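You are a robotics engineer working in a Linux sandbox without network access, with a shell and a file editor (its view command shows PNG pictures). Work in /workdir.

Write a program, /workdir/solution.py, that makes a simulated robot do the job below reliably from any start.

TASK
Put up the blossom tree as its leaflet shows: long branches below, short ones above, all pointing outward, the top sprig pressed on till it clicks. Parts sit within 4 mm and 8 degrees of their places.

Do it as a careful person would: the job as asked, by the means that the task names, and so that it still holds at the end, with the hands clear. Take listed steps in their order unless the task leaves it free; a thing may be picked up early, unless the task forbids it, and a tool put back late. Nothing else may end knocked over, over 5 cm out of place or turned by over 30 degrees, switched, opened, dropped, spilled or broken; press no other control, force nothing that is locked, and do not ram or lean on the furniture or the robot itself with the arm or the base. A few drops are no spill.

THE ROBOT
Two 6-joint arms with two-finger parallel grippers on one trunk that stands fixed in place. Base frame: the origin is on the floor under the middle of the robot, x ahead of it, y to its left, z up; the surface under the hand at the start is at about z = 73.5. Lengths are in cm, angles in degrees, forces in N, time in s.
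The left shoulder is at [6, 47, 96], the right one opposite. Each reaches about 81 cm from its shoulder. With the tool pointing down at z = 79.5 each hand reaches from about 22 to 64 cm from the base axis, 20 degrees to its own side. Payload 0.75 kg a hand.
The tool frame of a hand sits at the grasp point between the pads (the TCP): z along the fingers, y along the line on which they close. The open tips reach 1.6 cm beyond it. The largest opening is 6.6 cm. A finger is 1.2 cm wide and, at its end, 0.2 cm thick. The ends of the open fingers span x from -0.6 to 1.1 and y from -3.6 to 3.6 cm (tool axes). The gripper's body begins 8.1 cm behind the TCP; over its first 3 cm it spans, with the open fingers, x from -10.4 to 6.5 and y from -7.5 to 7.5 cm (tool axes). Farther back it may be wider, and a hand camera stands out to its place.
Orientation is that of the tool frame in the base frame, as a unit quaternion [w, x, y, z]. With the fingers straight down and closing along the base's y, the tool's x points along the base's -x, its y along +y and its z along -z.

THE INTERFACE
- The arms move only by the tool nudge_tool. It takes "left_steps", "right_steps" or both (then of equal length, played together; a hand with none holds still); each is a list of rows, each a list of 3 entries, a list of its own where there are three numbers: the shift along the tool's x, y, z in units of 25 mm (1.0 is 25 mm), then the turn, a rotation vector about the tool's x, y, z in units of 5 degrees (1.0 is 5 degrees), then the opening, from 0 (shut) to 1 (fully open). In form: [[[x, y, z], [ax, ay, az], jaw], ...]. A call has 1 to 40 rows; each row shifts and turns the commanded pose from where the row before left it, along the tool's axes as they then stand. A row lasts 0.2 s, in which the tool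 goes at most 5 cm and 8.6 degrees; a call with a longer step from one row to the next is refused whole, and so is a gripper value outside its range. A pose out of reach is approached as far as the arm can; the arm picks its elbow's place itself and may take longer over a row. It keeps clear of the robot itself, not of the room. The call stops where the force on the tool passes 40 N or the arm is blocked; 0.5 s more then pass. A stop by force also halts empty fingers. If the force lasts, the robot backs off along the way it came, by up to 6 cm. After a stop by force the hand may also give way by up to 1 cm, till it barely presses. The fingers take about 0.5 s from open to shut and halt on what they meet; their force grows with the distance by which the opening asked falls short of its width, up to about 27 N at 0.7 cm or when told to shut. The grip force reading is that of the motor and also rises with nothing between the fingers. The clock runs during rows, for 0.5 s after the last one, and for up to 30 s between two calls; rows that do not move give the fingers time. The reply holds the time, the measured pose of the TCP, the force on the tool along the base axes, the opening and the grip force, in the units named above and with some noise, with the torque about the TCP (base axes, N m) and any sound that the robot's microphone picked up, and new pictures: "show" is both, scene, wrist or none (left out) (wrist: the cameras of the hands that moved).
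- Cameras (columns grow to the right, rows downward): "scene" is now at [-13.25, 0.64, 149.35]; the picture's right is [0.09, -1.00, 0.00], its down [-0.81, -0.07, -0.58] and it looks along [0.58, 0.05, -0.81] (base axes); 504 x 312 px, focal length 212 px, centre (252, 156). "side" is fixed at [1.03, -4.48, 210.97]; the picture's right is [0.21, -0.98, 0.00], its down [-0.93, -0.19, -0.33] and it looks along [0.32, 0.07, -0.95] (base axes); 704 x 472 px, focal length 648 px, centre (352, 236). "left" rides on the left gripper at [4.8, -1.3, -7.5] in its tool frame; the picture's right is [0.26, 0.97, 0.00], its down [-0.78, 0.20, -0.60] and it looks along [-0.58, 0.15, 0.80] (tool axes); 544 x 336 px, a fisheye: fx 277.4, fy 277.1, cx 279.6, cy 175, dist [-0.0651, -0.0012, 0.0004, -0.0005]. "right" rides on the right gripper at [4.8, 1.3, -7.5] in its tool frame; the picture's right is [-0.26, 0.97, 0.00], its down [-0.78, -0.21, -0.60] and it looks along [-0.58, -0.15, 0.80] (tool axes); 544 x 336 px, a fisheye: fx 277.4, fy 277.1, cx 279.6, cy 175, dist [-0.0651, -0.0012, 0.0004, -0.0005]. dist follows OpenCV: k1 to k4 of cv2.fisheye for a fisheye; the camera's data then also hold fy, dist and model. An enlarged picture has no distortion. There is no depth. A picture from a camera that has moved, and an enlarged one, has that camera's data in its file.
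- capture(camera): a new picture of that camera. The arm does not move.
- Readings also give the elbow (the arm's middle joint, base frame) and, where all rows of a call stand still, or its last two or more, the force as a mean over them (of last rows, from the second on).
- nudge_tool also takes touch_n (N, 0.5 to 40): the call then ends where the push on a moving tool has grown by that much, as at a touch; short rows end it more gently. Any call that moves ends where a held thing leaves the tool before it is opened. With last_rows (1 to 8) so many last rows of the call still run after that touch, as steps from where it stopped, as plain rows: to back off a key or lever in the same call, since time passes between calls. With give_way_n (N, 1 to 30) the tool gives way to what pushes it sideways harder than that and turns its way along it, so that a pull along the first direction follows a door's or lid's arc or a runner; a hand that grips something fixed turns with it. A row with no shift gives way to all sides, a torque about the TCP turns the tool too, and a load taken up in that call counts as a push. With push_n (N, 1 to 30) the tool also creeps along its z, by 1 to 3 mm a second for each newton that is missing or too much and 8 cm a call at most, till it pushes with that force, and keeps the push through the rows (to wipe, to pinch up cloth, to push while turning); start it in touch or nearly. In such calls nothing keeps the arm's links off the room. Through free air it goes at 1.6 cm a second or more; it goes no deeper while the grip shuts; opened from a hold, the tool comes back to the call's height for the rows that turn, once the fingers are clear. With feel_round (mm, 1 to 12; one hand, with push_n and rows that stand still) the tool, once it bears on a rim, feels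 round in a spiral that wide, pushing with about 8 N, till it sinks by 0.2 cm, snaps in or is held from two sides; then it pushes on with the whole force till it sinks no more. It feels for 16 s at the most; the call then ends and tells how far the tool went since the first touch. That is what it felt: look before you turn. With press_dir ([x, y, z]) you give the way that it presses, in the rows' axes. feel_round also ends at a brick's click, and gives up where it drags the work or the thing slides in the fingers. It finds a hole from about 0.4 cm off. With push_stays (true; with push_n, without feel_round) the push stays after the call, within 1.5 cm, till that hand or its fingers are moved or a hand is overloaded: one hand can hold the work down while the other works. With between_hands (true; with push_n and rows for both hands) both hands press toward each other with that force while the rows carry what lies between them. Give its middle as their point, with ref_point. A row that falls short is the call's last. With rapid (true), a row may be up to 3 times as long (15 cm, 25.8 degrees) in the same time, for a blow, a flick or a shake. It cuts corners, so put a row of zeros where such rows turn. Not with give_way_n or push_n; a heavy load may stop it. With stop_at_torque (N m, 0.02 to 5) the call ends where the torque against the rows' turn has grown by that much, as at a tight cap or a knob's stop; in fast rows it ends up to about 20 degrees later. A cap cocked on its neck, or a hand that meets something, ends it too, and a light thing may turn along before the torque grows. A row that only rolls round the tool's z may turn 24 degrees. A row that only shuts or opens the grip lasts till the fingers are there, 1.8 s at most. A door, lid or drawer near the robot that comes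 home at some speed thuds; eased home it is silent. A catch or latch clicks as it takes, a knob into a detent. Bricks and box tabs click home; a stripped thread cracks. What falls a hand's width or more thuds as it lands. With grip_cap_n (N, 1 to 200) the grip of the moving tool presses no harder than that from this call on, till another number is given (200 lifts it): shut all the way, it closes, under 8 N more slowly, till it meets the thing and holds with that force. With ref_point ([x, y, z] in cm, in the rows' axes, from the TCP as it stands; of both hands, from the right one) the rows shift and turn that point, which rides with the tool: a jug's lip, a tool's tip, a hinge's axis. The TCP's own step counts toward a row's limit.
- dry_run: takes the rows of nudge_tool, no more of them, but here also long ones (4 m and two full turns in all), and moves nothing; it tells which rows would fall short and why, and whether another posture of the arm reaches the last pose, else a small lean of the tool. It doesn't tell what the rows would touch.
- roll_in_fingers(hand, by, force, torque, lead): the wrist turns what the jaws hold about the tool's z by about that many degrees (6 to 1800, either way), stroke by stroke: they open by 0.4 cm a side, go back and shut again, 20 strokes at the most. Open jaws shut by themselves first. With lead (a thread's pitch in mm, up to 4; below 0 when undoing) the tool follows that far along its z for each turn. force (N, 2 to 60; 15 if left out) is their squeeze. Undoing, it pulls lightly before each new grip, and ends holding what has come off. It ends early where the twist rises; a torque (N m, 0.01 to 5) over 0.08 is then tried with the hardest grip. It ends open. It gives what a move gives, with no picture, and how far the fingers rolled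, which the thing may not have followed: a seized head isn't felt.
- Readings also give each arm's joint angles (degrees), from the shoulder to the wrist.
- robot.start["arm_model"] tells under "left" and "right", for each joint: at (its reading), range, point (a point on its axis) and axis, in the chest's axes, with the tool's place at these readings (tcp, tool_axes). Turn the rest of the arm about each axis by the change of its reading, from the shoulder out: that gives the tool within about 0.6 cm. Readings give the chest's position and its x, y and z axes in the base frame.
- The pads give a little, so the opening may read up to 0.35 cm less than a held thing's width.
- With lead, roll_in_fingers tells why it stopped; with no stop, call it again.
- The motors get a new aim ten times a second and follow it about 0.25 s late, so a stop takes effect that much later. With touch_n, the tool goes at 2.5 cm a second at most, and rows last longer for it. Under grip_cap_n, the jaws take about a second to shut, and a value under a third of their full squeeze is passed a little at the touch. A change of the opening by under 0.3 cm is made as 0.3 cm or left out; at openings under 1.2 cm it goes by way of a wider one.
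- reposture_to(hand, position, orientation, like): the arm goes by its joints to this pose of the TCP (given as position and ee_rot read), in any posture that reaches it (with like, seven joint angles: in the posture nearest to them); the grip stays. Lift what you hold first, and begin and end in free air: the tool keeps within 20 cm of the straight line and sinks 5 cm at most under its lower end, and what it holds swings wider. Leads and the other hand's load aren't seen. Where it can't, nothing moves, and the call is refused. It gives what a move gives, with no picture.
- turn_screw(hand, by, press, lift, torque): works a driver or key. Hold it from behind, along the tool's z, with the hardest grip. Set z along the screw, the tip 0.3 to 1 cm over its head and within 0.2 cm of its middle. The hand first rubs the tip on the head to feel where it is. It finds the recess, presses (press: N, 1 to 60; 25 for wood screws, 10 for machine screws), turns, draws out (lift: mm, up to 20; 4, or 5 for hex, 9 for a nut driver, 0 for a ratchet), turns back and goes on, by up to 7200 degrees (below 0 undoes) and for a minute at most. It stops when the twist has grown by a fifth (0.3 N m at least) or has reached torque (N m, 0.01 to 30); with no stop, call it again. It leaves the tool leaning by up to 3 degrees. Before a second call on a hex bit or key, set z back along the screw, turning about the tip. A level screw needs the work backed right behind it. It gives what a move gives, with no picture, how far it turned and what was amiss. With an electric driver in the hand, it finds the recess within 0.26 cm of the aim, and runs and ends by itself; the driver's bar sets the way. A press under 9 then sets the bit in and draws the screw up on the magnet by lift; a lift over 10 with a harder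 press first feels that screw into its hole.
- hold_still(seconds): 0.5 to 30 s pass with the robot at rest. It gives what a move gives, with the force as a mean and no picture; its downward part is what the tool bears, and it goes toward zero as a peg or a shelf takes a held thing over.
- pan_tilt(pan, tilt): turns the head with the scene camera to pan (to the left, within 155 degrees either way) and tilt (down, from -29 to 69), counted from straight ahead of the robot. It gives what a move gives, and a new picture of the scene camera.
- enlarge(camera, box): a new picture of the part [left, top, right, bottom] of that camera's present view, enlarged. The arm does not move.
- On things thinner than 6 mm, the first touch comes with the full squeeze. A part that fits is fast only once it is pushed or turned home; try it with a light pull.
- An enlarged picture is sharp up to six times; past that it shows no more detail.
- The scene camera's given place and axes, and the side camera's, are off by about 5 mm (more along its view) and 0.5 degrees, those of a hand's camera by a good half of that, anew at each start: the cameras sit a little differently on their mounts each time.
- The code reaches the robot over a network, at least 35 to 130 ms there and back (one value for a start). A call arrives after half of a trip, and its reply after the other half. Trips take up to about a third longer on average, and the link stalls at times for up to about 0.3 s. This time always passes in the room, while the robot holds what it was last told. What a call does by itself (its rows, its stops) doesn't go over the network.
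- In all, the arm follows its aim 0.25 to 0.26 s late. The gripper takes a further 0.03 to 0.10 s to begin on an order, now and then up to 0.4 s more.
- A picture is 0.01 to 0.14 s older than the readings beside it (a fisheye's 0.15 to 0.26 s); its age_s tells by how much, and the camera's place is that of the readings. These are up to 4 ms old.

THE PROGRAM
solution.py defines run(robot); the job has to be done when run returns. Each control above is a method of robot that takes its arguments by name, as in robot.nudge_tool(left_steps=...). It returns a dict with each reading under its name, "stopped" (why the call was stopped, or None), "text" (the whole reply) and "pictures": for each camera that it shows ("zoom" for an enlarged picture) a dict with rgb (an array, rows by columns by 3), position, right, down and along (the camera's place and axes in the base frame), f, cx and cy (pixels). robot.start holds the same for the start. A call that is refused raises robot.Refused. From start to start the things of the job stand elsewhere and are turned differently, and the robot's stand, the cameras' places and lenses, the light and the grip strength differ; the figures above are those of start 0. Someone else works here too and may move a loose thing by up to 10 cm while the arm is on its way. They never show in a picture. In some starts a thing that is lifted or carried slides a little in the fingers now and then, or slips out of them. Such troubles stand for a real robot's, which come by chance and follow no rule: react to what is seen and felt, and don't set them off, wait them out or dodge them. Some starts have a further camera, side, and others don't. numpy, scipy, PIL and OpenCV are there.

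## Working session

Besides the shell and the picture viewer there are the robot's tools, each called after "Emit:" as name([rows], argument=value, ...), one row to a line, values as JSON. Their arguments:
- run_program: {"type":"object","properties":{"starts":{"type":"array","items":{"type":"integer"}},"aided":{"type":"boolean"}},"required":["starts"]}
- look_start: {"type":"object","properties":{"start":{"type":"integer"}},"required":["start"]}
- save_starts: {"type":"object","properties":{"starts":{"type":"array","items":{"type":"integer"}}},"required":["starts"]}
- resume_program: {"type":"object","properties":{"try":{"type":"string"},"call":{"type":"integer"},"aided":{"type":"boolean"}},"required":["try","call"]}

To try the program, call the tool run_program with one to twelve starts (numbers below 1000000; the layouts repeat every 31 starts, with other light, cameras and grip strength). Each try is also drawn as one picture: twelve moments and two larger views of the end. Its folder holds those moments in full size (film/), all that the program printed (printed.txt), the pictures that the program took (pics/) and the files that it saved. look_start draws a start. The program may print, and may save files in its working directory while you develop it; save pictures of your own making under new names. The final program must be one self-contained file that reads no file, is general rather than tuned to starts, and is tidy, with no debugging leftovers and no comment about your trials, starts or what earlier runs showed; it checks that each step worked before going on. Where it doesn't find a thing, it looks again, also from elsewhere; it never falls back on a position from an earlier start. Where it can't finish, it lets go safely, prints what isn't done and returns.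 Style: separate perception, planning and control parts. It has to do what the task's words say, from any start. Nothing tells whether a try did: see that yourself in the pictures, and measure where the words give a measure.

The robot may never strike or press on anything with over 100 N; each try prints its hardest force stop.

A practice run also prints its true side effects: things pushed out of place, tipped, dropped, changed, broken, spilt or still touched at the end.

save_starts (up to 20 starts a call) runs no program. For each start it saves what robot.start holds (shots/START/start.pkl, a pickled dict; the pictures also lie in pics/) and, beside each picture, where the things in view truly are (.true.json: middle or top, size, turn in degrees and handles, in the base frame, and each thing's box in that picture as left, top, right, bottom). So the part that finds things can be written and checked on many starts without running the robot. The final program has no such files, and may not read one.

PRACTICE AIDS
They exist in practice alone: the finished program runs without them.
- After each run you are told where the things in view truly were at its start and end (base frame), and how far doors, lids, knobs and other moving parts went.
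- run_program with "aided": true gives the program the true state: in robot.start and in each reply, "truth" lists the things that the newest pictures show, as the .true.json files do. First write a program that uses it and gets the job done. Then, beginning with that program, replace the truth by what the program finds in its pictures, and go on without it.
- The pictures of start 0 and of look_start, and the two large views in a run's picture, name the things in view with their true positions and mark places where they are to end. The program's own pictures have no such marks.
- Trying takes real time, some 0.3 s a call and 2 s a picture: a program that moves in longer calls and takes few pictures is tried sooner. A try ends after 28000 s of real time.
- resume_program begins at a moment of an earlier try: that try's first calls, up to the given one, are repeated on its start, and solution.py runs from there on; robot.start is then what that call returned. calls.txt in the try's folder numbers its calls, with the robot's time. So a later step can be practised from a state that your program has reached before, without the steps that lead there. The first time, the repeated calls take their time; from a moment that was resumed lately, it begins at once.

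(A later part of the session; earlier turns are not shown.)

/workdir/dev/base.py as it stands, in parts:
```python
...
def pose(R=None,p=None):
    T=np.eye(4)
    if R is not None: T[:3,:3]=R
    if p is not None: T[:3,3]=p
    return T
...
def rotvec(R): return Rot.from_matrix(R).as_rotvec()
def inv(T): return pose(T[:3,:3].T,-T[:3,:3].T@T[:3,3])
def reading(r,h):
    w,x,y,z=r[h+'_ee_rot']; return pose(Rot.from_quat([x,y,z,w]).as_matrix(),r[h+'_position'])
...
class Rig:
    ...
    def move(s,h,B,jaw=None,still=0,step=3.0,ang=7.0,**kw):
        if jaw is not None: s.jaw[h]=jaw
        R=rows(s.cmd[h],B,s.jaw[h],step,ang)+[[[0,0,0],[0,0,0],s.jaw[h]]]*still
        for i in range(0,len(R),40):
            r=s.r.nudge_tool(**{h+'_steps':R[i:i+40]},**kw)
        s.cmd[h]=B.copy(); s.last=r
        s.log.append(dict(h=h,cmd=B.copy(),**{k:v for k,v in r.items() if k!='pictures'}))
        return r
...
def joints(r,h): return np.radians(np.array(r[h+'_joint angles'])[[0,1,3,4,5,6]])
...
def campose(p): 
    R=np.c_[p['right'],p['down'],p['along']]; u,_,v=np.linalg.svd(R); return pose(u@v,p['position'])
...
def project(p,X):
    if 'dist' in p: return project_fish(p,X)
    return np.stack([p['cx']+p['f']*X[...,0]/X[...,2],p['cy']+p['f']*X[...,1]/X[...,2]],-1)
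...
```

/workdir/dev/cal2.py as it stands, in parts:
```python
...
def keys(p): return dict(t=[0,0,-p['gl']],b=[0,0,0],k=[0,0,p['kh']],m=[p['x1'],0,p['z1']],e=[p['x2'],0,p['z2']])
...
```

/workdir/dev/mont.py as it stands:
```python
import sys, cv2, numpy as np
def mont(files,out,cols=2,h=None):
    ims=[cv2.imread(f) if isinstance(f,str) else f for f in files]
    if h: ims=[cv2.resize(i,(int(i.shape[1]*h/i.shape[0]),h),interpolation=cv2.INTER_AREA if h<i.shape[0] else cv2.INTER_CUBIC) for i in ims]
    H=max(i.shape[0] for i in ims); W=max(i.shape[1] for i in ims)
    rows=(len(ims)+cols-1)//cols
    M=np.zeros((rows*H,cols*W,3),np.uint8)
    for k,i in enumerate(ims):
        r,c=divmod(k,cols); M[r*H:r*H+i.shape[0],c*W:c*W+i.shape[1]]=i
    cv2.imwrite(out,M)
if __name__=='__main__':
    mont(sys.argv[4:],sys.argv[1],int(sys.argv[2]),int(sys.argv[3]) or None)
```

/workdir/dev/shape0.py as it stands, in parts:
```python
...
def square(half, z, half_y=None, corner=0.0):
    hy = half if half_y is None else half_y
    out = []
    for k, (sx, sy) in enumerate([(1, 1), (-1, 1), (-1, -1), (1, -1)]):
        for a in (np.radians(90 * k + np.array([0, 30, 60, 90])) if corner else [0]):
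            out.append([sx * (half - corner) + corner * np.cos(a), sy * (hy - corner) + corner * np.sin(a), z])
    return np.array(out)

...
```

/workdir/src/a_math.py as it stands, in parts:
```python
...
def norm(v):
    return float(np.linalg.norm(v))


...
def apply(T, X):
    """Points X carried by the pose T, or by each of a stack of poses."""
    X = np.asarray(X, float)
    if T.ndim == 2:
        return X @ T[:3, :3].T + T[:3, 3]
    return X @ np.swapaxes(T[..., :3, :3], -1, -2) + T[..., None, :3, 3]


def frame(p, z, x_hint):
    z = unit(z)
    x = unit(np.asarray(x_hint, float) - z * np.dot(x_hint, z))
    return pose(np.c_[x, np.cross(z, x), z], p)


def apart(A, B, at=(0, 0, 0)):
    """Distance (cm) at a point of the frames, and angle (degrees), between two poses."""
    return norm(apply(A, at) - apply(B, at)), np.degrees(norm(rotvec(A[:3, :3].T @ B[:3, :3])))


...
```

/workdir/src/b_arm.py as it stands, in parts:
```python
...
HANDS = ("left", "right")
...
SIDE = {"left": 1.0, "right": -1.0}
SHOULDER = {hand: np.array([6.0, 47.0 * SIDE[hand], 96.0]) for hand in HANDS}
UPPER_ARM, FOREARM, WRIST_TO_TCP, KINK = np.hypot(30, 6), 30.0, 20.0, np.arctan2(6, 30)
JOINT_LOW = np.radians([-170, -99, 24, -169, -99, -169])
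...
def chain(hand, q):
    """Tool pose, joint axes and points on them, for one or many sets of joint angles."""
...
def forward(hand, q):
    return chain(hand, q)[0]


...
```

Emit:
run_program(starts=[2,3])

```text
start 2: the program ran to its end; ended at 86 s after 54 calls; force stops 0; side effects: none; picture: runs/007_start2/film.png
truly, at the start (base frame, cm): blue glazed pot middle [53.9, 2.0, 77.1], turned -90.0 degrees; tree trunk middle [40.3, -4.2, 82.7], turned -148.0 degrees; long branch middle [32.2, 27.3, 75.5], turned 105.0 degrees; long branch middle [42.2, 25.7, 75.4], turned -69.0 degrees; long branch middle [52.9, 22.0, 78.8], turned 90.0 degrees; long branch middle [63.6, 26.9, 75.5], turned 89.0 degrees; short branch middle [38.2, -17.9, 76.4], turned 77.0 degrees; short branch middle [60.5, -26.1, 75.9], turned -84.0 degrees; short branch middle [48.6, -10.3, 76.4], turned -117.0 degrees; top sprig middle [43.7, -20.7, 75.5], turned -12.0 degrees; blossom tree work board middle [59.9, 2.0, 75.4], turned -90.0 degrees
truly, at the end (base frame, cm): blue glazed pot middle [53.9, 2.0, 77.1], turned -90.0 degrees; tree trunk middle [40.3, -4.2, 82.7], turned -148.0 degrees; long branch middle [32.2, 27.3, 75.5], turned 105.0 degrees; long branch middle [42.2, 25.7, 75.4], turned -69.0 degrees; long branch middle [52.9, 22.0, 78.8], turned 90.0 degrees; long branch middle [63.6, 26.9, 75.5], turned 89.0 degrees; short branch middle [38.2, -17.9, 76.4], turned 77.0 degrees; short branch middle [60.5, -26.1, 75.9], turned -84.0 degrees; short branch middle [48.6, -10.3, 76.4], turned -117.0 degrees; top sprig middle [43.7, -20.7, 75.5], turned -12.0 degrees; blossom tree work board middle [59.9, 2.0, 75.4], turned -90.0 degrees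; blossom tree leaflet middle [79.8, 1.9, 87.7], turned -90.0 degrees
  0.47 -0.73 -0.27]
step 41.3 [-2.2 -2.2 -2.2 -2.2 -2.2 -2.2] [-1.95 -1.34 -1.77 -1.55 -1.82 -2.74] [-0.25 -0.86 -0.43 -0.65 -0.38  0.54]
step 42.1 [-2. -2. -2. -2. -2. -2.] [-1.91 -1.37 -1.8  -2.03 -1.54 -2.44] [-0.09 -0.63 -0.2   0.03 -0.46  0.44]
step 42.9 [-1.8 -1.8 -1.8 -1.8 -1.8 -1.8] [-1.97 -1.41 -1.68 -2.61 -1.63 -1.38] [ 0.17 -0.39 -0.12  0.81 -0.17 -0.42]
step 43.6 [-1.6 -1.6 -1.6 -1.6 -1.6 -1.6] [-2.03 -1.37 -1.54 -3.53 -1.3  -0.04] [ 0.43 -0.23 -0.06  1.93 -0.3  -1.56]
step 44.5 [-1.4 -1.4 -1.4 -1.4 -1.4 -1.4] [-1.55 -1.39 -1.05 -0.45 -1.26 -2.41] [ 0.15 -0.01 -0.35 -0.95 -0.14  1.01]
step 45.4 [-1.2 -1.2 -1.2 -1.2 -1.2 -1.2] [-1.44 -1.01 -0.99 -2.43 -0.82 -0.08] [ 0.24 -0.19 -0.21  1.23 -0.38 -1.12]
step 46.1 [-1. -1. -1. -1. -1. -1.] [-1.29 -0.68 -0.77 -1.01 -0.99 -1.16] [ 0.29 -0.32 -0.23  0.01 -0.01  0.16]
step 47.0 [-0.8 -0.8 -0.8 -0.8 -0.8 -0.8] [-1.03 -0.5  -0.44 -0.1  -0.69 -1.71] [ 0.23 -0.3  -0.36 -0.7  -0.11  0.91]
step 47.8 [-0.6 -0.6 -0.6 -0.6 -0.6 -0.6] [-0.84 -0.31 -0.46 -0.04 -0.32 -0.97] [ 0.24 -0.29 -0.14 -0.56 -0.28  0.37]
step 48.5 [-0.4 -0.4 -0.4 -0.4 -0.4 -0.4] [-0.66 -0.23 -0.15  0.21 -0.14 -1.42] [ 0.26 -0.17 -0.25 -0.61 -0.26  1.02]
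step 49.3 [-0.2 -0.2 -0.2 -0.2 -0.2 -0.2] [-0.24 -0.   -0.04  1.59  0.15 -1.61] [ 0.04 -0.2  -0.16 -1.79 -0.35  1.41]
step 50.1 [ 0. -0.  0.  0.  0.  0.] [-0.24  0.13  0.06  0.42  0.41 -0.84] [ 0.24 -0.13 -0.06 -0.42 -0.41  0.84]
wait 52.7 [ 0. -0.  0.  0.  0.  0.] [-0.23  0.3   0.14 -0.    0.32 -0.31] [ 0.23 -0.3  -0.14  0.   -0.32  0.31]
1.0 [ 51.31 -57.74  77.57] [-0.16 -0.47 -0.19 -0.34 -0.04  0.37] [-0.7, 0.1, 2.5] [0.01, 0.07, -0.05] None
2.0 [ 51.3  -57.8   76.57] [-0.17 -0.43 -0.29 -0.01  0.23  0.11] [-0.2, 0.2, 2.3] [0.06, 0.13, 0.06] None
3.0 [ 51.28 -57.84  75.63] [-0.13 -0.35 -0.31  0.09  0.17 -0.29] [1.8, -0.7, 3.1] [-0.01, 0.08, -0.06] None
4.0 [ 51.23 -57.82  74.99] [-0.15  0.2  -0.37  0.37 -0.41 -0.49] [-4.8, 0.5, 13.1] [0.05, 0.21, 0.0] None
5.0 [ 51.27 -57.87  74.96] [ 0.04  1.57 -0.51  0.08 -1.53 -0.17] [-19.2, 4.2, 33.6] [0.12, 0.49, -0.02] None
1.0 [ 64.45 -59.79  76.68] [-0.12 -0.69 -0.26 -0.11  0.05  0.14] [-1.4, 1.0, 2.6] [-0.06, 0.04, -0.02] None
2.0 [ 64.3  -59.75  75.56] [-0.16 -0.67 -0.58 -1.21  0.07  1.03] [-0.9, -0.2, 2.7] [-0.04, 0.08, -0.05] None
3.0 [ 64.25 -59.71  74.87] [-0.15 -0.2  -0.95 -1.32 -0.08  1.22] [-8.7, 1.8, 9.0] [-0.01, 0.11, -0.07] None
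4.0 [ 64.42 -60.04  74.85] [-0.02  0.94 -1.13 -1.06  0.42  0.37] [-17.2, 4.8, 26.4] [0.34, 3.81, -0.31] None

start 3: the program ran to its end; ended at 86 s after 54 calls; force stops 0; side effects: none; picture: runs/007_start3/film.png
truly, at the start (base frame, cm): blue glazed pot middle [47.0, 2.4, 77.1], turned -12.0 degrees; tree trunk middle [33.6, 4.0, 82.9], turned -92.0 degrees; long branch middle [37.7, 19.9, 77.1], turned 96.0 degrees; long branch middle [41.5, 23.6, 78.8], turned 88.0 degrees; long branch middle [50.7, 23.3, 78.8], turned 88.0 degrees; long branch middle [55.8, 21.2, 77.1], turned -99.0 degrees; short branch middle [43.6, -27.8, 75.5], turned -137.0 degrees; short branch middle [62.0, -7.1, 76.4], turned -3.0 degrees; short branch middle [44.2, -19.3, 76.4], turned 2.0 degrees; top sprig middle [31.0, -6.0, 75.5], turned 63.0 degrees; blossom tree work board middle [57.1, 3.1, 75.4], turned -92.0 degrees
truly, at the end (base frame, cm): blue glazed pot middle [47.0, 2.4, 77.1], turned -12.0 degrees; tree trunk middle [33.6, 4.0, 82.9], turned -92.0 degrees; long branch middle [37.7, 19.9, 77.1], turned 96.0 degrees; long branch middle [41.5, 23.6, 78.8], turned 88.0 degrees; long branch middle [50.7, 23.3, 78.8], turned 88.0 degrees; long branch middle [55.8, 21.2, 77.1], turned -99.0 degrees; short branch middle [43.6, -27.8, 75.5], turned -137.0 degrees; short branch middle [62.0, -7.1, 76.4], turned -3.0 degrees; short branch middle [44.2, -19.3, 76.4], turned 2.0 degrees; top sprig middle [31.0, -6.0, 75.5], turned 63.0 degrees; blossom tree work board middle [57.1, 3.1, 75.4], turned -92.0 degrees; blossom tree leaflet middle [76.9, 2.3, 87.7], turned -92.0 degrees
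 -0.77  0.65 -0.75 -0.53]
step 41.4 [-2.2 -2.2 -2.2 -2.2 -2.2 -2.2] [-2.07 -1.4  -1.58 -2.3  -2.08 -2.41] [-0.13 -0.8  -0.62  0.1  -0.12  0.21]
step 42.3 [-2. -2. -2. -2. -2. -2.] [-2.06 -1.42 -1.63 -2.14 -1.76 -2.17] [ 0.06 -0.58 -0.37  0.14 -0.24  0.17]
step 43.1 [-1.8 -1.8 -1.8 -1.8 -1.8 -1.8] [-2.09 -1.43 -1.61 -2.22 -1.31 -1.63] [ 0.29 -0.37 -0.19  0.42 -0.49 -0.17]
step 43.9 [-1.6 -1.6 -1.6 -1.6 -1.6 -1.6] [-1.88 -1.2  -1.56 -1.82 -1.16 -1.83] [ 0.28 -0.4  -0.04  0.22 -0.44  0.23]
step 44.6 [-1.4 -1.4 -1.4 -1.4 -1.4 -1.4] [-1.49 -1.21 -1.25 -1.32 -0.82 -1.65] [ 0.09 -0.19 -0.15 -0.08 -0.58  0.25]
step 45.4 [-1.2 -1.2 -1.2 -1.2 -1.2 -1.2] [-1.21 -0.9  -1.03 -0.31 -0.98 -2.14] [ 0.01 -0.3  -0.17 -0.89 -0.22  0.94]
step 46.1 [-1. -1. -1. -1. -1. -1.] [-1.07 -0.73 -0.88 -0.58 -0.63 -1.59] [ 0.07 -0.27 -0.12 -0.42 -0.37  0.59]
step 46.9 [-0.8 -0.8 -0.8 -0.8 -0.8 -0.8] [-0.9  -0.62 -0.7  -0.09 -0.43 -1.5 ] [ 0.1  -0.18 -0.1  -0.71 -0.37  0.7 ]
step 47.8 [-0.6 -0.6 -0.6 -0.6 -0.6 -0.6] [-0.82 -0.39 -0.31 -0.91 -0.63 -0.53] [ 0.22 -0.21 -0.29  0.31  0.03 -0.07]
step 48.6 [-0.4 -0.4 -0.4 -0.4 -0.4 -0.4] [-0.58 -0.09 -0.16  0.64 -0.37 -1.34] [ 0.18 -0.31 -0.24 -1.04 -0.03  0.94]
step 49.4 [-0.2 -0.2 -0.2 -0.2 -0.2 -0.2] [-0.38  0.01  0.04  0.22 -0.03 -0.93] [ 0.18 -0.21 -0.24 -0.42 -0.17  0.73]
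step 50.3 [ 0. -0.  0.  0.  0.  0.] [-0.13  0.43  0.21  0.6   0.04 -0.4 ] [ 0.13 -0.43 -0.21 -0.6  -0.04  0.4 ]
wait 52.8 [ 0. -0.  0.  0.  0.  0.] [ 0.09  0.37  0.25  1.36  0.45 -0.88] [-0.09 -0.37 -0.25 -1.36 -0.45  0.88]
1.0 [ 51.32 -57.75  77.66] [-0.15 -0.32 -0.25 -0.35  0.    0.15] [0.6, 0.1, 1.5] [0.07, 0.08, -0.03] None
2.0 [ 51.31 -57.84  76.67] [-0.14 -0.31 -0.25  0.13  0.09 -0.34] [1.3, -0.5, 3.3] [0.01, 0.08, 0.01] None
3.0 [ 51.22 -57.81  75.61] [-0.15 -0.33 -0.37  0.12  0.1  -0.11] [0.2, 0.3, 2.8] [0.06, 0.11, 0.0] None
4.0 [ 51.24 -57.83  74.92] [-0.06  0.09 -0.39 -0.13 -0.24  0.16] [-2.9, 0.8, 9.7] [0.02, 0.12, -0.03] None
5.0 [ 51.26 -57.85  74.88] [ 0.05  1.53 -0.72 -0.31 -1.09  0.33] [-15.1, 4.0, 29.9] [0.08, 0.35, -0.06] None
1.0 [ 64.12 -59.69  76.63] [-0.1  -0.32 -1.05 -0.57 -0.07  0.64] [-0.8, 0.4, 3.1] [-0.07, 0.1, -0.05] None
2.0 [ 64.16 -59.75  75.54] [-0.08 -0.51 -0.7   0.81  0.18 -0.83] [-3.4, 0.2, 4.6] [-0.04, 0.09, -0.06] None
3.0 [ 64.34 -59.77  74.96] [-0.1  -0.18 -0.63  0.34  0.1  -0.31] [-7.4, 1.9, 9.0] [-0.08, 0.08, -0.1] None
4.0 [ 64.56 -59.97  74.93] [-0.09  0.91 -0.74  0.81  0.6  -1.14] [-14.8, 4.4, 25.7] [-0.03, 3.52, -0.46] None
```

```bash
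cd /workdir; head -42 runs/007_start2/printed.txt | cut -c1-150
```

```text
sync 3.3 [ 0.2  -1.32 -0.08  1.48 -0.64 -1.63]
sync 6.8 [-0.25 -1.38  0.09  0.6  -0.7  -0.8 ]
[  38.42    4.77  122.99  -25.66  -13.88 -157.22]
big 7.9 [4. 4. 4. 4. 4. 4.] [3.34 3.94 4.03 1.22 4.14 6.31] [ 0.66  0.06 -0.03  2.78 -0.14 -2.31]
wait 9.0 [4. 4. 4. 4. 4. 4.] [ 3.29  4.    4.02 -0.11  4.26  7.57] [ 0.71 -0.   -0.02  4.11 -0.26 -3.57]
wait 10.6 [4. 4. 4. 4. 4. 4.] [3.41 4.01 4.08 1.3  4.33 6.3 ] [ 0.59 -0.01 -0.08  2.7  -0.33 -2.3 ]
wait 13.1 [4. 4. 4. 4. 4. 4.] [3.46 4.1  4.05 1.21 4.4  6.47] [ 0.54 -0.1  -0.05  2.79 -0.4  -2.47]
wait 17.6 [4. 4. 4. 4. 4. 4.] [3.44 4.1  4.16 0.6  4.36 6.98] [ 0.56 -0.1  -0.16  3.4  -0.36 -2.98]
step 18.4 [3.8 3.8 3.8 3.8 3.8 3.8] [3.53 4.08 4.14 4.04 4.56 3.78] [ 0.27 -0.28 -0.34 -0.24 -0.76  0.02]
step 19.2 [3.6 3.6 3.6 3.6 3.6 3.6] [3.53 4.1  4.16 2.05 4.03 4.97] [ 0.07 -0.5  -0.56  1.55 -0.43 -1.37]
step 20.1 [3.4 3.4 3.4 3.4 3.4 3.4] [3.45 4.1  4.17 0.42 3.87 6.25] [-0.05 -0.7  -0.77  2.98 -0.47 -2.85]
step 21.0 [3.2 3.2 3.2 3.2 3.2 3.2] [3.22 4.13 4.12 2.35 3.53 3.94] [-0.02 -0.93 -0.92  0.85 -0.33 -0.74]
step 21.8 [3. 3. 3. 3. 3. 3.] [3.11 4.15 4.16 1.84 3.02 3.68] [-0.11 -1.15 -1.16  1.16 -0.02 -0.68]
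step 22.5 [2.8 2.8 2.8 2.8 2.8 2.8] [2.92 3.96 3.89 1.2  3.05 4.27] [-0.12 -1.16 -1.09  1.6  -0.25 -1.47]
step 23.3 [2.6 2.6 2.6 2.6 2.6 2.6] [2.73 3.94 3.65 0.96 2.87 3.88] [-0.13 -1.34 -1.05  1.64 -0.27 -1.28]
step 24.1 [2.4 2.4 2.4 2.4 2.4 2.4] [2.7  3.65 3.36 2.61 2.75 2.12] [-0.3  -1.25 -0.96 -0.21 -0.35  0.28]
step 24.8 [2.2 2.2 2.2 2.2 2.2 2.2] [2.45 3.53 3.22 1.59 2.52 2.81] [-0.25 -1.33 -1.02  0.61 -0.32 -0.61]
step 25.6 [2. 2. 2. 2. 2. 2.] [2.37 3.24 3.07 3.09 2.51 1.28] [-0.37 -1.24 -1.07 -1.09 -0.51  0.72]
step 26.4 [1.8 1.8 1.8 1.8 1.8 1.8] [2.15 3.18 2.81 2.52 1.95 1.38] [-0.35 -1.38 -1.01 -0.72 -0.15  0.42]
step 27.1 [1.6 1.6 1.6 1.6 1.6 1.6] [1.99 2.89 2.5  1.04 2.15 2.18] [-0.39 -1.29 -0.9   0.56 -0.55 -0.58]
wait 29.7 [1.6 1.6 1.6 1.6 1.6 1.6] [1.94 2.87 2.43 1.14 2.05 1.7 ] [-0.34 -1.27 -0.83  0.46 -0.45 -0.1 ]
big 30.9 [-2.4 -2.4 -2.4 -2.4 -2.4 -2.4] [-1.8  -1.15 -1.53 -1.32 -1.41 -2.91] [-0.6  -1.25 -0.87 -1.08 -0.99  0.51]
wait 31.9 [-2.4 -2.4 -2.4 -2.4 -2.4 -2.4] [-1.78 -1.22 -1.58 -1.18 -1.43 -3.53] [-0.62 -1.18 -0.82 -1.22 -0.97  1.13]
wait 33.5 [-2.4 -2.4 -2.4 -2.4 -2.4 -2.4] [-1.91 -1.19 -1.69 -2.25 -1.54 -2.6 ] [-0.49 -1.21 -0.71 -0.15 -0.86  0.2 ]
wait 36.0 [-2.4 -2.4 -2.4 -2.4 -2.4 -2.4] [-1.89 -1.25 -1.74 -2.14 -1.49 -2.7 ] [-0.51 -1.15 -0.66 -0.26 -0.91  0.3 ]
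wait 40.6 [-2.4 -2.4 -2.4 -2.4 -2.4 -2.4] [-1.97 -1.35 -1.78 -2.87 -1.67 -2.13] [-0.43 -1.05 -0.62  0.47 -0.73 -0.27]
step 41.3 [-2.2 -2.2 -2.2 -2.2 -2.2 -2.2] [-1.95 -1.34 -1.77 -1.55 -1.82 -2.74] [-0.25 -0.86 -0.43 -0.65 -0.38  0.54]
step 42.1 [-2. -2. -2. -2. -2. -2.] [-1.91 -1.37 -1.8  -2.03 -1.54 -2.44] [-0.09 -0.63 -0.2   0.03 -0.46  0.44]
step 42.9 [-1.8 -1.8 -1.8 -1.8 -1.8 -1.8] [-1.97 -1.41 -1.68 -2.61 -1.63 -1.38] [ 0.17 -0.39 -0.12  0.81 -0.17 -0.42]
step 43.6 [-1.6 -1.6 -1.6 -1.6 -1.6 -1.6] [-2.03 -1.37 -1.54 -3.53 -1.3  -0.04] [ 0.43 -0.23 -0.06  1.93 -0.3  -1.56]
step 44.5 [-1.4 -1.4 -1.4 -1.4 -1.4 -1.4] [-1.55 -1.39 -1.05 -0.45 -1.26 -2.41] [ 0.15 -0.01 -0.35 -0.95 -0.14  1.01]
step 45.4 [-1.2 -1.2 -1.2 -1.2 -1.2 -1.2] [-1.44 -1.01 -0.99 -2.43 -0.82 -0.08] [ 0.24 -0.19 -0.21  1.23 -0.38 -1.12]
step 46.1 [-1. -1. -1. -1. -1. -1.] [-1.29 -0.68 -0.77 -1.01 -0.99 -1.16] [ 0.29 -0.32 -0.23  0.01 -0.01  0.16]
step 47.0 [-0.8 -0.8 -0.8 -0.8 -0.8 -0.8] [-1.03 -0.5  -0.44 -0.1  -0.69 -1.71] [ 0.23 -0.3  -0.36 -0.7  -0.11  0.91]
step 47.8 [-0.6 -0.6 -0.6 -0.6 -0.6 -0.6] [-0.84 -0.31 -0.46 -0.04 -0.32 -0.97] [ 0.24 -0.29 -0.14 -0.56 -0.28  0.37]
step 48.5 [-0.4 -0.4 -0.4 -0.4 -0.4 -0.4] [-0.66 -0.23 -0.15  0.21 -0.14 -1.42] [ 0.26 -0.17 -0.25 -0.61 -0.26  1.02]
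step 49.3 [-0.2 -0.2 -0.2 -0.2 -0.2 -0.2] [-0.24 -0.   -0.04  1.59  0.15 -1.61] [ 0.04 -0.2  -0.16 -1.79 -0.35  1.41]
step 50.1 [ 0. -0.  0.  0.  0.  0.] [-0.24  0.13  0.06  0.42  0.41 -0.84] [ 0.24 -0.13 -0.06 -0.42 -0.41  0.84]
wait 52.7 [ 0. -0.  0.  0.  0.  0.] [-0.23  0.3   0.14 -0.    0.32 -0.31] [ 0.23 -0.3  -0.14  0.   -0.32  0.31]
1.0 [ 51.31 -57.74  77.57] [-0.16 -0.47 -0.19 -0.34 -0.04  0.37] [-0.7, 0.1, 2.5] [0.01, 0.07, -0.05] None
2.0 [ 51.3  -57.8   76.57] [-0.17 -0.43 -0.29 -0.01  0.23  0.11] [-0.2, 0.2, 2.3] [0.06, 0.13, 0.06] None
3.0 [ 51.28 -57.84  75.63] [-0.13 -0.35 -0.31  0.09  0.17 -0.29] [1.8, -0.7, 3.1] [-0.01, 0.08, -0.06] None
```

```bash
cd /workdir; python3 - <<'E'
import sys,glob,pickle; sys.path.insert(0,'dev'); sys.path.insert(0,'src')
import base, b_arm
from b_arm import *
from scipy.optimize import least_squares
np.set_printoptions(precision=4,suppress=True,linewidth=150)
D=[]
for f in sorted(glob.glob('runs/*/log.pkl')):
    for r in pickle.load(open(f,'rb')):
        if 'left_joint angles' in r:
            for h in HANDS: D.append((h,base.joints(r,h),base.reading(r,h)))
def res(x):
    b_arm.UPPER_ARM=np.hypot(x[0],x[1]); b_arm.KINK=np.arctan2(x[1],x[0]); b_arm.FOREARM=x[2]; b_arm.WRIST_TO_TCP=x[3]
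    o=[]
    for h in HANDS:
        b_arm.SHOULDER[h]=np.array([x[4],x[5]*SIDE[h],x[6]])
        q=np.array([d[1] for d in D if d[0]==h]); T=np.array([d[2] for d in D if d[0]==h]); U=forward(h,q)
        o.append(np.c_[U[:,:3,3]-T[:,:3,3],np.degrees(rotvec(U[:,:3,:3]@np.swapaxes(T[:,:3,:3],1,2)))])
    return np.vstack(o)
x0=np.array([30,6,30,20,6,47,96.]); print(res(x0).std(0),res(x0).mean(0))
s=least_squares(lambda x:res(x)[:,:3].ravel(),x0); print(s.x,res(s.x).std(0),res(s.x).mean(0))
# picture pose versus joints
V=pickle.load(open('dev/v0.pkl','rb')); print(V[0].keys())
for h in HANDS:
    M=[inv(forward(h,base.joints(v['read'],h)))@base.campose(v['zoom']) for v in V if v['h']==h]
    M=np.array(M); print(h,M[:,:3,3].mean(0),M[:,:3,3].std(0),np.degrees(rotvec(M[:,:3,:3]@M[0,:3,:3].T)).std(0))
    M=[inv(base.reading(v['read'],h))@base.campose(v['zoom']) for v in V if v['h']==h]
    M=np.array(M); print(h,M[:,:3,3].mean(0),M[:,:3,3].std(0),np.degrees(rotvec(M[:,:3,:3]@M[0,:3,:3].T)).std(0))
    M=[]
    for s in range(20):
        st=pickle.load(open(f'shots/{s}/start.pkl','rb')); M.append(inv(forward(h,base.joints(st,h)))@base.campose(st['pictures'][h]))
    M=np.array(M); print(' starts',M[:,:3,3].mean(0),M[:,:3,3].std(0),np.degrees(rotvec(M[:,:3,:3]@M[0,:3,:3].T)).std(0)); print(M.mean(0)[:3,:3])
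print({(st['pictures']['left']['f'],st['pictures']['scene']['f'],st['pictures']['scene']['rgb'].shape,st['pictures']['left']['rgb'].shape) for st in (pickle.load(open(f'shots/{s}/start.pkl','rb')) for s in range(20))})
print(st['arm_model']['left'])
E
```

```text
[0.0224 0.0352 0.0337 0.0567 0.072  0.0692] [ 0.0354  0.0022 -0.0224 -0.0073  0.0116 -0.0027]
[29.9893  5.9641 29.994  19.9676  5.9989 46.9934 95.9987] [0.0217 0.02   0.0316 0.0567 0.072  0.0692] [-0.      0.0018  0.     -0.0073  0.0116 -0.0027]
dict_keys(['h', 'name', 'fish', 'zoom', 'box', 'read'])
left [ 4.7989 -1.2848 -7.4452] [0.0377 0.0411 0.0307] [0.0562 0.0698 0.0499]
left [ 4.8019 -1.2807 -7.4476] [0.0264 0.0371 0.0196] [0.0541 0.0573 0.0425]
 starts [ 4.8286 -1.275  -7.4709] [0.05   0.0443 0.0234] [0.0543 0.0487 0.0731]
[[ 0.2566 -0.7749 -0.5776]
 [ 0.9665  0.2058  0.1532]
 [ 0.0002 -0.5976  0.8018]]
right [ 4.7588  1.2836 -7.4846] [0.0859 0.0975 0.0438] [0.0542 0.0446 0.0416]
right [ 4.7602  1.2749 -7.4787] [0.079  0.1005 0.0343] [0.066  0.0614 0.0376]
 starts [ 4.7957  1.2777 -7.5223] [0.1079 0.1081 0.0325] [0.0608 0.0451 0.0689]
[[-0.2566 -0.7749 -0.5777]
 [ 0.9665 -0.2061 -0.1529]
 [-0.0005 -0.5976  0.8018]]
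{(277.4, 222.3, (312, 504, 3), (336, 544, 3)), (277.4, 206.3, (312, 504, 3), (336, 544, 3)), (277.4, 241.2, (312, 504, 3), (336, 544, 3)), (277.4, 186.8, (312, 504, 3), (336, 544, 3)), (277.4, 208.5, (312, 504, 3), (336, 544, 3)), (277.4, 237.9, (312, 504, 3), (336, 544, 3)), (277.4, 230.4, (312, 504, 3), (336, 544, 3)), (277.4, 253.7, (312, 504, 3), (336, 544, 3)), (277.4, 190.5, (312, 504, 3), (336, 544, 3)), (277.4, 259.4, (312, 504, 3), (336, 544, 3)), (277.4, 248.0, (312, 504, 3), (336, 544, 3)), (277.4, 189.3, (312, 504, 3), (336, 544, 3)), (277.4, 192.8, (312, 504, 3), (336, 544, 3)), (277.4, 225.5, (312, 504, 3), (336, 544, 3)), (277.4, 248.5, (312, 504, 3), (336, 544, 3)), (277.4, 228.1, (312, 504, 3), (336, 544, 3)), (277.4, 219.3, (312, 504, 3), (336, 544, 3)), (277.4, 212.4, (312, 504, 3), (336, 544, 3)), (277.4, 196.1, (312, 504, 3), (336, 544, 3)), (277.4, 216.6, (312, 504, 3), (336, 544, 3))}
{'at': [60.52, 16.6, 0.01, 69.78, 0.05, 94.9, 60.24], 'range': [[-175.0, 175.0], [-104.0, 70.0], [0.0, 0.0], [2.0, 178.0], [-175.0, 175.0], [-105.0, 126.0], [-175.0, 175.0]], 'point': [[6.0, 47.0, -4.8], [6.0, 47.0, 0.0], [6.0, 47.0, 0.0], [13.03, 34.57, 27.05], [22.85, 17.19, 28.31], [27.76, 8.51, 28.94], [27.64, 8.71, 18.47]], 'axis': [[0.0, 0.0, -1.0], [0.8705, 0.4921, 0.0], [0.0, 0.0, 0.0], [0.8705, 0.4921, 0.0], [-0.4911, 0.8688, -0.0631], [0.8706, 0.492, -0.0009], [0.0118, -0.0191, 0.9997]], 'slides': [False, False, False, False, False, False, False], 'tcp': [27.53, 8.89, 8.97], 'tool_axes': [[-0.9999, 0.004, 0.0111], [0.0042, 0.9998, 0.0191], [-0.0111, 0.0191, -0.9998]]}
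```

```bash
cd /workdir; python3 - <<'E'
import sys,glob,pickle; sys.path.insert(0,'dev'); sys.path.insert(0,'src')
import base, b_arm
from b_arm import *
np.set_printoptions(precision=2,suppress=True,linewidth=150)
V=pickle.load(open('dev/v0.pkl','rb'))
for v in V[22:43:2]+V[0:8:2]:
    h=v['h']; T=base.reading(v['read'],h); C=base.campose(v['zoom']); F=base.campose(v['fish']); M=inv(T)@C
    print(h,M[:3,3],(inv(T)@F)[:3,3],C[:3,3]-apply(T,[4.8,-1.28*SIDE[h],-7.48]),np.degrees(base.joints(v['read'],h)).round())
for s in range(8):
    st=pickle.load(open(f'shots/{s}/start.pkl','rb')); print([(inv(base.reading(st,h))@base.campose(st['pictures'][h]))[:3,3] for h in HANDS])
E
```

```text
right [ 4.94  1.37 -7.43] [ 4.94  1.37 -7.43] [-0.    0.17  0.02] [ 50.  39.  44.  17.  84. 109.]
right [ 4.67  1.32 -7.5 ] [ 4.67  1.32 -7.5 ] [0.04 0.13 0.03] [58. 35. 54.  2. 89.  2.]
right [ 4.87  1.12 -7.48] [ 4.87  1.12 -7.48] [0.08 0.15 0.04] [  52.   39.   47.   -2.   80. -125.]
right [ 4.67  1.32 -7.43] [ 4.67  1.32 -7.43] [0.02 0.15 0.  ] [ 66.  15. 105. -30.  35.  19.]
right [ 4.77  1.12 -7.42] [ 4.77  1.12 -7.43] [0.05 0.16 0.02] [  39.   33.   74.   30.   61. -124.]
right [ 4.74  1.21 -7.46] [ 4.74  1.21 -7.46] [0.04 0.08 0.01] [ 43.  39.  65.  -2.  53. -69.]
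right [ 4.75  1.38 -7.5 ] [ 4.74  1.38 -7.51] [0.02 0.11 0.02] [42. 39. 67. 13. 87. 18.]
right [ 4.69  1.23 -7.5 ] [ 4.69  1.23 -7.5 ] [0.03 0.11 0.03] [ 40.  22.  98.   8.  58. -63.]
right [ 4.7   1.37 -7.52] [ 4.7   1.37 -7.52] [0.01 0.14 0.02] [ 30.  46.  59. -18.  69.  -4.]
right [ 4.71  1.24 -7.56] [ 4.71  1.24 -7.56] [0.04 0.11 0.05] [ 41.  36.  73. -14.  84. -51.]
right [ 4.69  1.23 -7.49] [ 4.69  1.23 -7.49] [0.03 0.12 0.02] [ 25.  24.  96.   9.  60. -78.]
left [ 4.83 -1.32 -7.42] [ 4.83 -1.32 -7.42] [-0.   -0.07 -0.04] [45. 31. 56. 21. 86. 90.]
left [ 4.79 -1.28 -7.46] [ 4.79 -1.28 -7.46] [ 0.   -0.01 -0.02] [54. 24. 73.  0. 82. -4.]
left [ 4.82 -1.24 -7.47] [ 4.82 -1.24 -7.47] [ 0.03 -0.03 -0.01] [  49.   36.   52.   -4.   87. -110.]
left [ 4.77 -1.27 -7.43] [ 4.76 -1.28 -7.43] [ 0.03 -0.04 -0.02] [ 66.   8. 117. -42.  34.  20.]
[array([ 4.78, -1.3 , -7.46]), array([ 4.78,  1.41, -7.53])]
[array([ 4.74, -1.25, -7.47]), array([ 4.95,  1.44, -7.5 ])]
[array([ 4.77, -1.3 , -7.46]), array([ 4.88,  1.4 , -7.53])]
[array([ 4.77, -1.24, -7.49]), array([ 4.99,  1.29, -7.49])]
[array([ 4.82, -1.35, -7.49]), array([ 4.71,  1.43, -7.55])]
[array([ 4.85, -1.18, -7.49]), array([ 4.91,  1.15, -7.49])]
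[array([ 4.8 , -1.37, -7.43]), array([ 4.73,  1.43, -7.53])]
[array([ 4.85, -1.24, -7.46]), array([ 4.86,  1.17, -7.51])]
```

```bash
cd /workdir; python3 - <<'E'
import re
s=open('src/b_arm.py').read()
s=s.replace("np.hypot(30, 6), 30.0, 20.0, np.arctan2(6, 30)","np.hypot(30, 5.96), 30.0, 19.97, np.arctan2(5.96, 30)")
s+='''

def camera_mount(hand):
    """Where a hand's camera nominally sits in the tool frame."""
    s = SIDE[hand]
    return frame([4.8, -1.28 * s, -7.48], [-0.5776, 0.153 * s, 0.8018], [0.2566 * s, 0.9665, 0])
'''
open('src/b_arm.py','w').write(s)
E
cat > src/c_shapes.py <<'E'
from functools import cached_property, lru_cache
from b_arm import *


def block(centre, half, radius=0.0, stuff=None, R=None):
    """A box of that half size whose edges are rounded."""
    return pose(R, centre), np.maximum(np.array(half, float) - radius, 0), radius, stuff


def rod(a, b, radius, stuff=None):
    a, b = np.array(a, float), np.array(b, float)
    return frame((a + b) / 2, b - a, [0.3, 0.8, 0.5]), np.array([0, 0, norm(b - a) / 2]), radius, stuff


def ball(centre, radius, stuff=None):
    return pose(p=centre), np.zeros(3), radius, stuff


class Shape:
    """A rough body, made of rounded boxes, for clearances and lines of sight."""

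    def __init__(self, pieces):
        self.pieces = pieces
        frames = np.array([piece[0] for piece in pieces])
        half = np.array([piece[1] for piece in pieces])
        radius = np.array([piece[2] for piece in pieces])
        self.local = np.swapaxes(inv(frames)[:, :3], 0, 1).astype(np.float32)
        self.half, self.radius = half.T[..., None].astype(np.float32), radius[:, None].astype(np.float32)
        reach = (np.abs(frames[:, :3, :3]) @ half[..., None])[..., 0] + radius[:, None]
        self.low, self.high = (frames[:, :3, 3] - reach).min(0), (frames[:, :3, 3] + reach).max(0)
        self.middle = (self.low + self.high) / 2

    def distances(self, X):
        """Signed distance from each piece (rows) to each point (columns)."""
        d = np.abs(self.local[..., :3] @ X.T.astype(np.float32) + self.local[..., 3:]) - self.half
        inside = np.minimum(d.max(0), 0)
        return np.sqrt(np.square(np.maximum(d, 0, out=d), out=d).sum(0)) + inside - self.radius

    def distance(self, X):
        return np.concatenate([self.distances(X[i:i + 4000]).min(0) for i in range(0, max(len(X), 1), 4000)])

    @cached_property
    def balls(self):
        """Balls (x, y, z, radius) that fill the shape."""
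        out = []
        for T, half, radius, _ in self.pieces:
            core, size = half - half.min(), radius + half.min()
            steps = [np.linspace(-h, h, 1 + int(np.ceil(2 * h / max(1.3 * size, 0.4)))) for h in core]
            out += [[*apply(T, p), size] for p in grid(*steps)]
            if half.min() > 0.2:
                out += [[*apply(T, p), radius] for p in grid(*np.c_[-half, half])]
        return np.array(out)


def grid(*axes):
    return np.stack(np.meshgrid(*axes, indexing="ij"), -1).reshape(-1, len(axes))


def carry(T, balls):
    """Balls carried by a pose, or by each of a stack of poses."""
    X = apply(T, balls[:, :3])
    return np.concatenate([X, np.broadcast_to(balls[:, 3:], X.shape[:-1] + (1,))], -1)


def clearance(things, balls, enough=3.0):
    """Least gap, up to `enough`, between the things (shape, pose) and each set of balls (last but one axis)."""
    flat = np.ascontiguousarray(balls.reshape(-1, 4).T, dtype=np.float32)
    gap = np.full(flat.shape[1], enough, np.float32)
    for shape, T in things:
        middle = apply(T, shape.middle).astype(np.float32)
        reach = (np.abs(T[:3, :3]) @ (shape.high - shape.middle) + enough).astype(np.float32)
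        near = np.flatnonzero(np.abs(flat[2] - middle[2]) - flat[3] < reach[2])
        for axis in (1, 0):
            near = near[np.abs(flat[axis, near] - middle[axis]) - flat[3, near] < reach[axis]]
        if len(near):
            gap[near] = np.minimum(gap[near], shape.distance(apply(inv(T), flat[:3, near].T)) - flat[3, near])
    return gap.reshape(balls.shape[:-1]).min(-1)


def in_sight(things, eyes, X, skip=0.45):
    """Whether nothing stands between each eye and each point; the last `skip` cm before a point don't count."""
    ray = eyes[..., None, :] - X
    length = np.linalg.norm(ray, axis=-1, keepdims=True)
    along = np.minimum(skip + np.cumsum(np.linspace(0, 1.5, 32))[:, None], length[..., None, :] - 1.6)
    points = X[..., None, :] + (ray / length)[..., None, :] * along
    return clearance(things, np.concatenate([points, np.zeros_like(along)], -1), 0.1) > 0.05


@lru_cache(maxsize=None)
def gripper_shape(hand, millimetres):
    """The hand in its tool frame, with the fingers that far apart."""
    pieces = [block([-0.1, 0, -8.4], [2.9, 7.6, 1.3], 0.8), block([-0.8, 0, -11.3], [3.0, 2.4, 2.0], 1.0),
              block([-8.0, 0, -11.3], [3.0, 2.7, 2.5], 1.2), block([-4.0, 0, -13.0], [3.0, 2.0, 1.5], 1.4),
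              rod([0, 0, -15.5], [0, 0, -20], 3.8), ball([5.0, -1.4 * SIDE[hand], -7.9], 1.4),
              rod([4.6, -1.2 * SIDE[hand], -9.0], [2.0, 0, -11.0], 0.9)]
    for side in (-1, 1):
        for z in (1.5, 1.2, 0.85, 0.4, -0.15, -0.85, -1.7, -2.7, -3.9):
            back = 1.6 - z
            radius = 0.1 + back / 6.3
            y, x = side * (millimetres / 20 + radius + 0.05 * max(-z, 0)), 0.6 + 0.35 * back - radius
            pieces.append(rod([-x, y, z], [x, y, z], radius))
        pieces.append(block([0, side * (millimetres / 20 + 1.3), -6.0], [2.0, 1.3, 1.3], 1.1))
    return Shape(pieces)


def gripper(hand, opening):
    return gripper_shape(hand, int(round(10 * opening)))


def arm_balls(hand, q):
    """Balls along the upper arm and the forearm."""
    points = chain(hand, q)[2]
    shoulder, elbow, wrist = (points[..., i:i + 1, :] for i in (0, 2, 3))
    X = np.concatenate([shoulder + (elbow - shoulder) * np.linspace(0.4, 1, 4)[:, None],
                        elbow + (wrist - elbow) * np.linspace(0.15, 0.9, 7)[:, None]], -2)
    return np.concatenate([X, np.broadcast_to(np.r_[[6.5] * 4, [4.0] * 7][:, None], X.shape[:-1] + (1,))], -1)
E
cat > /tmp/t.py <<'E'
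import sys,pickle; sys.path.insert(0,'/workdir/dev'); sys.path.insert(0,'/workdir/src')
import base
from c_shapes import *
from mont import mont
V=pickle.load(open('/workdir/dev/v1.pkl','rb')); ims=[]
print(len(gripper('left',3).balls))
for i,v in enumerate(V): print(i,v['h'],v['name'],v['read']['left_grip_width'],v['read']['right_grip_width'],end='; ')
def over(v,C,T,S,dx=(0,0)):
    z=v['zoom']; im=z['rgb'][:,:,::-1].copy(); m=np.zeros(im.shape[:2],np.uint8)
    X=grid(*[np.arange(a,b,.12) for a,b in zip(S.low,S.high)]); X=X[X[:,2]>-16]; X=X[np.abs(S.distance(X)+.05)<.07]
    Xc=apply(inv(C)@T,X); Xc=Xc[Xc[:,2]>2.5]; uv=(base.project(z,Xc)+dx).round().astype(int); ok=(uv>=0).all(1)&(uv[:,0]<m.shape[1])&(uv[:,1]<m.shape[0])
    m[uv[ok,1],uv[ok,0]]=1; m=cv2.morphologyEx(m,cv2.MORPH_CLOSE,np.ones((11,11)))
    cv2.drawContours(im,cv2.findContours(m,cv2.RETR_LIST,cv2.CHAIN_APPROX_NONE)[0],-1,(255,0,255),1); return im
for i in (10,12,14):
    v=V[i]; T=base.reading(v['read'],'left'); ims.append(over(v,base.campose(v['zoom']),T,gripper('left',v['read']['left_grip_width'])))
for i in (0,2,6):
    v=V[i]; h=v['h']; ims.append(over(v,camera_mount(h),np.eye(4),gripper(h,v['read'][h+'_grip_width'])))
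mont(ims,'/tmp/m.png',3,350)
E
python3 /tmp/t.py
```

```text
156
0 left jaw1 6.61 6.61; 1 left jaw0.6 3.99 6.61; 2 left jaw0.35 2.31 6.61; 3 left jaw0 0.0 6.61; 4 right jaw1 0.0 6.61; 5 right jaw0.6 0.0 3.99; 6 right jaw0.35 0.0 2.31; 7 right jaw0 0.0 0.0; 8 left full 0.0 0.0; 9 left corner 0.0 0.0; 10 side gripper 6.54 6.61; 11 side fingers 6.54 6.61; 12 side gripper 0.0 6.61; 13 side fingers 0.0 6.61; 14 side gripper 0.0 6.61; 15 side fingers 0.0 6.61; 16 side gripper 6.54 6.61; 17 side fingers 6.54 6.61; 
```

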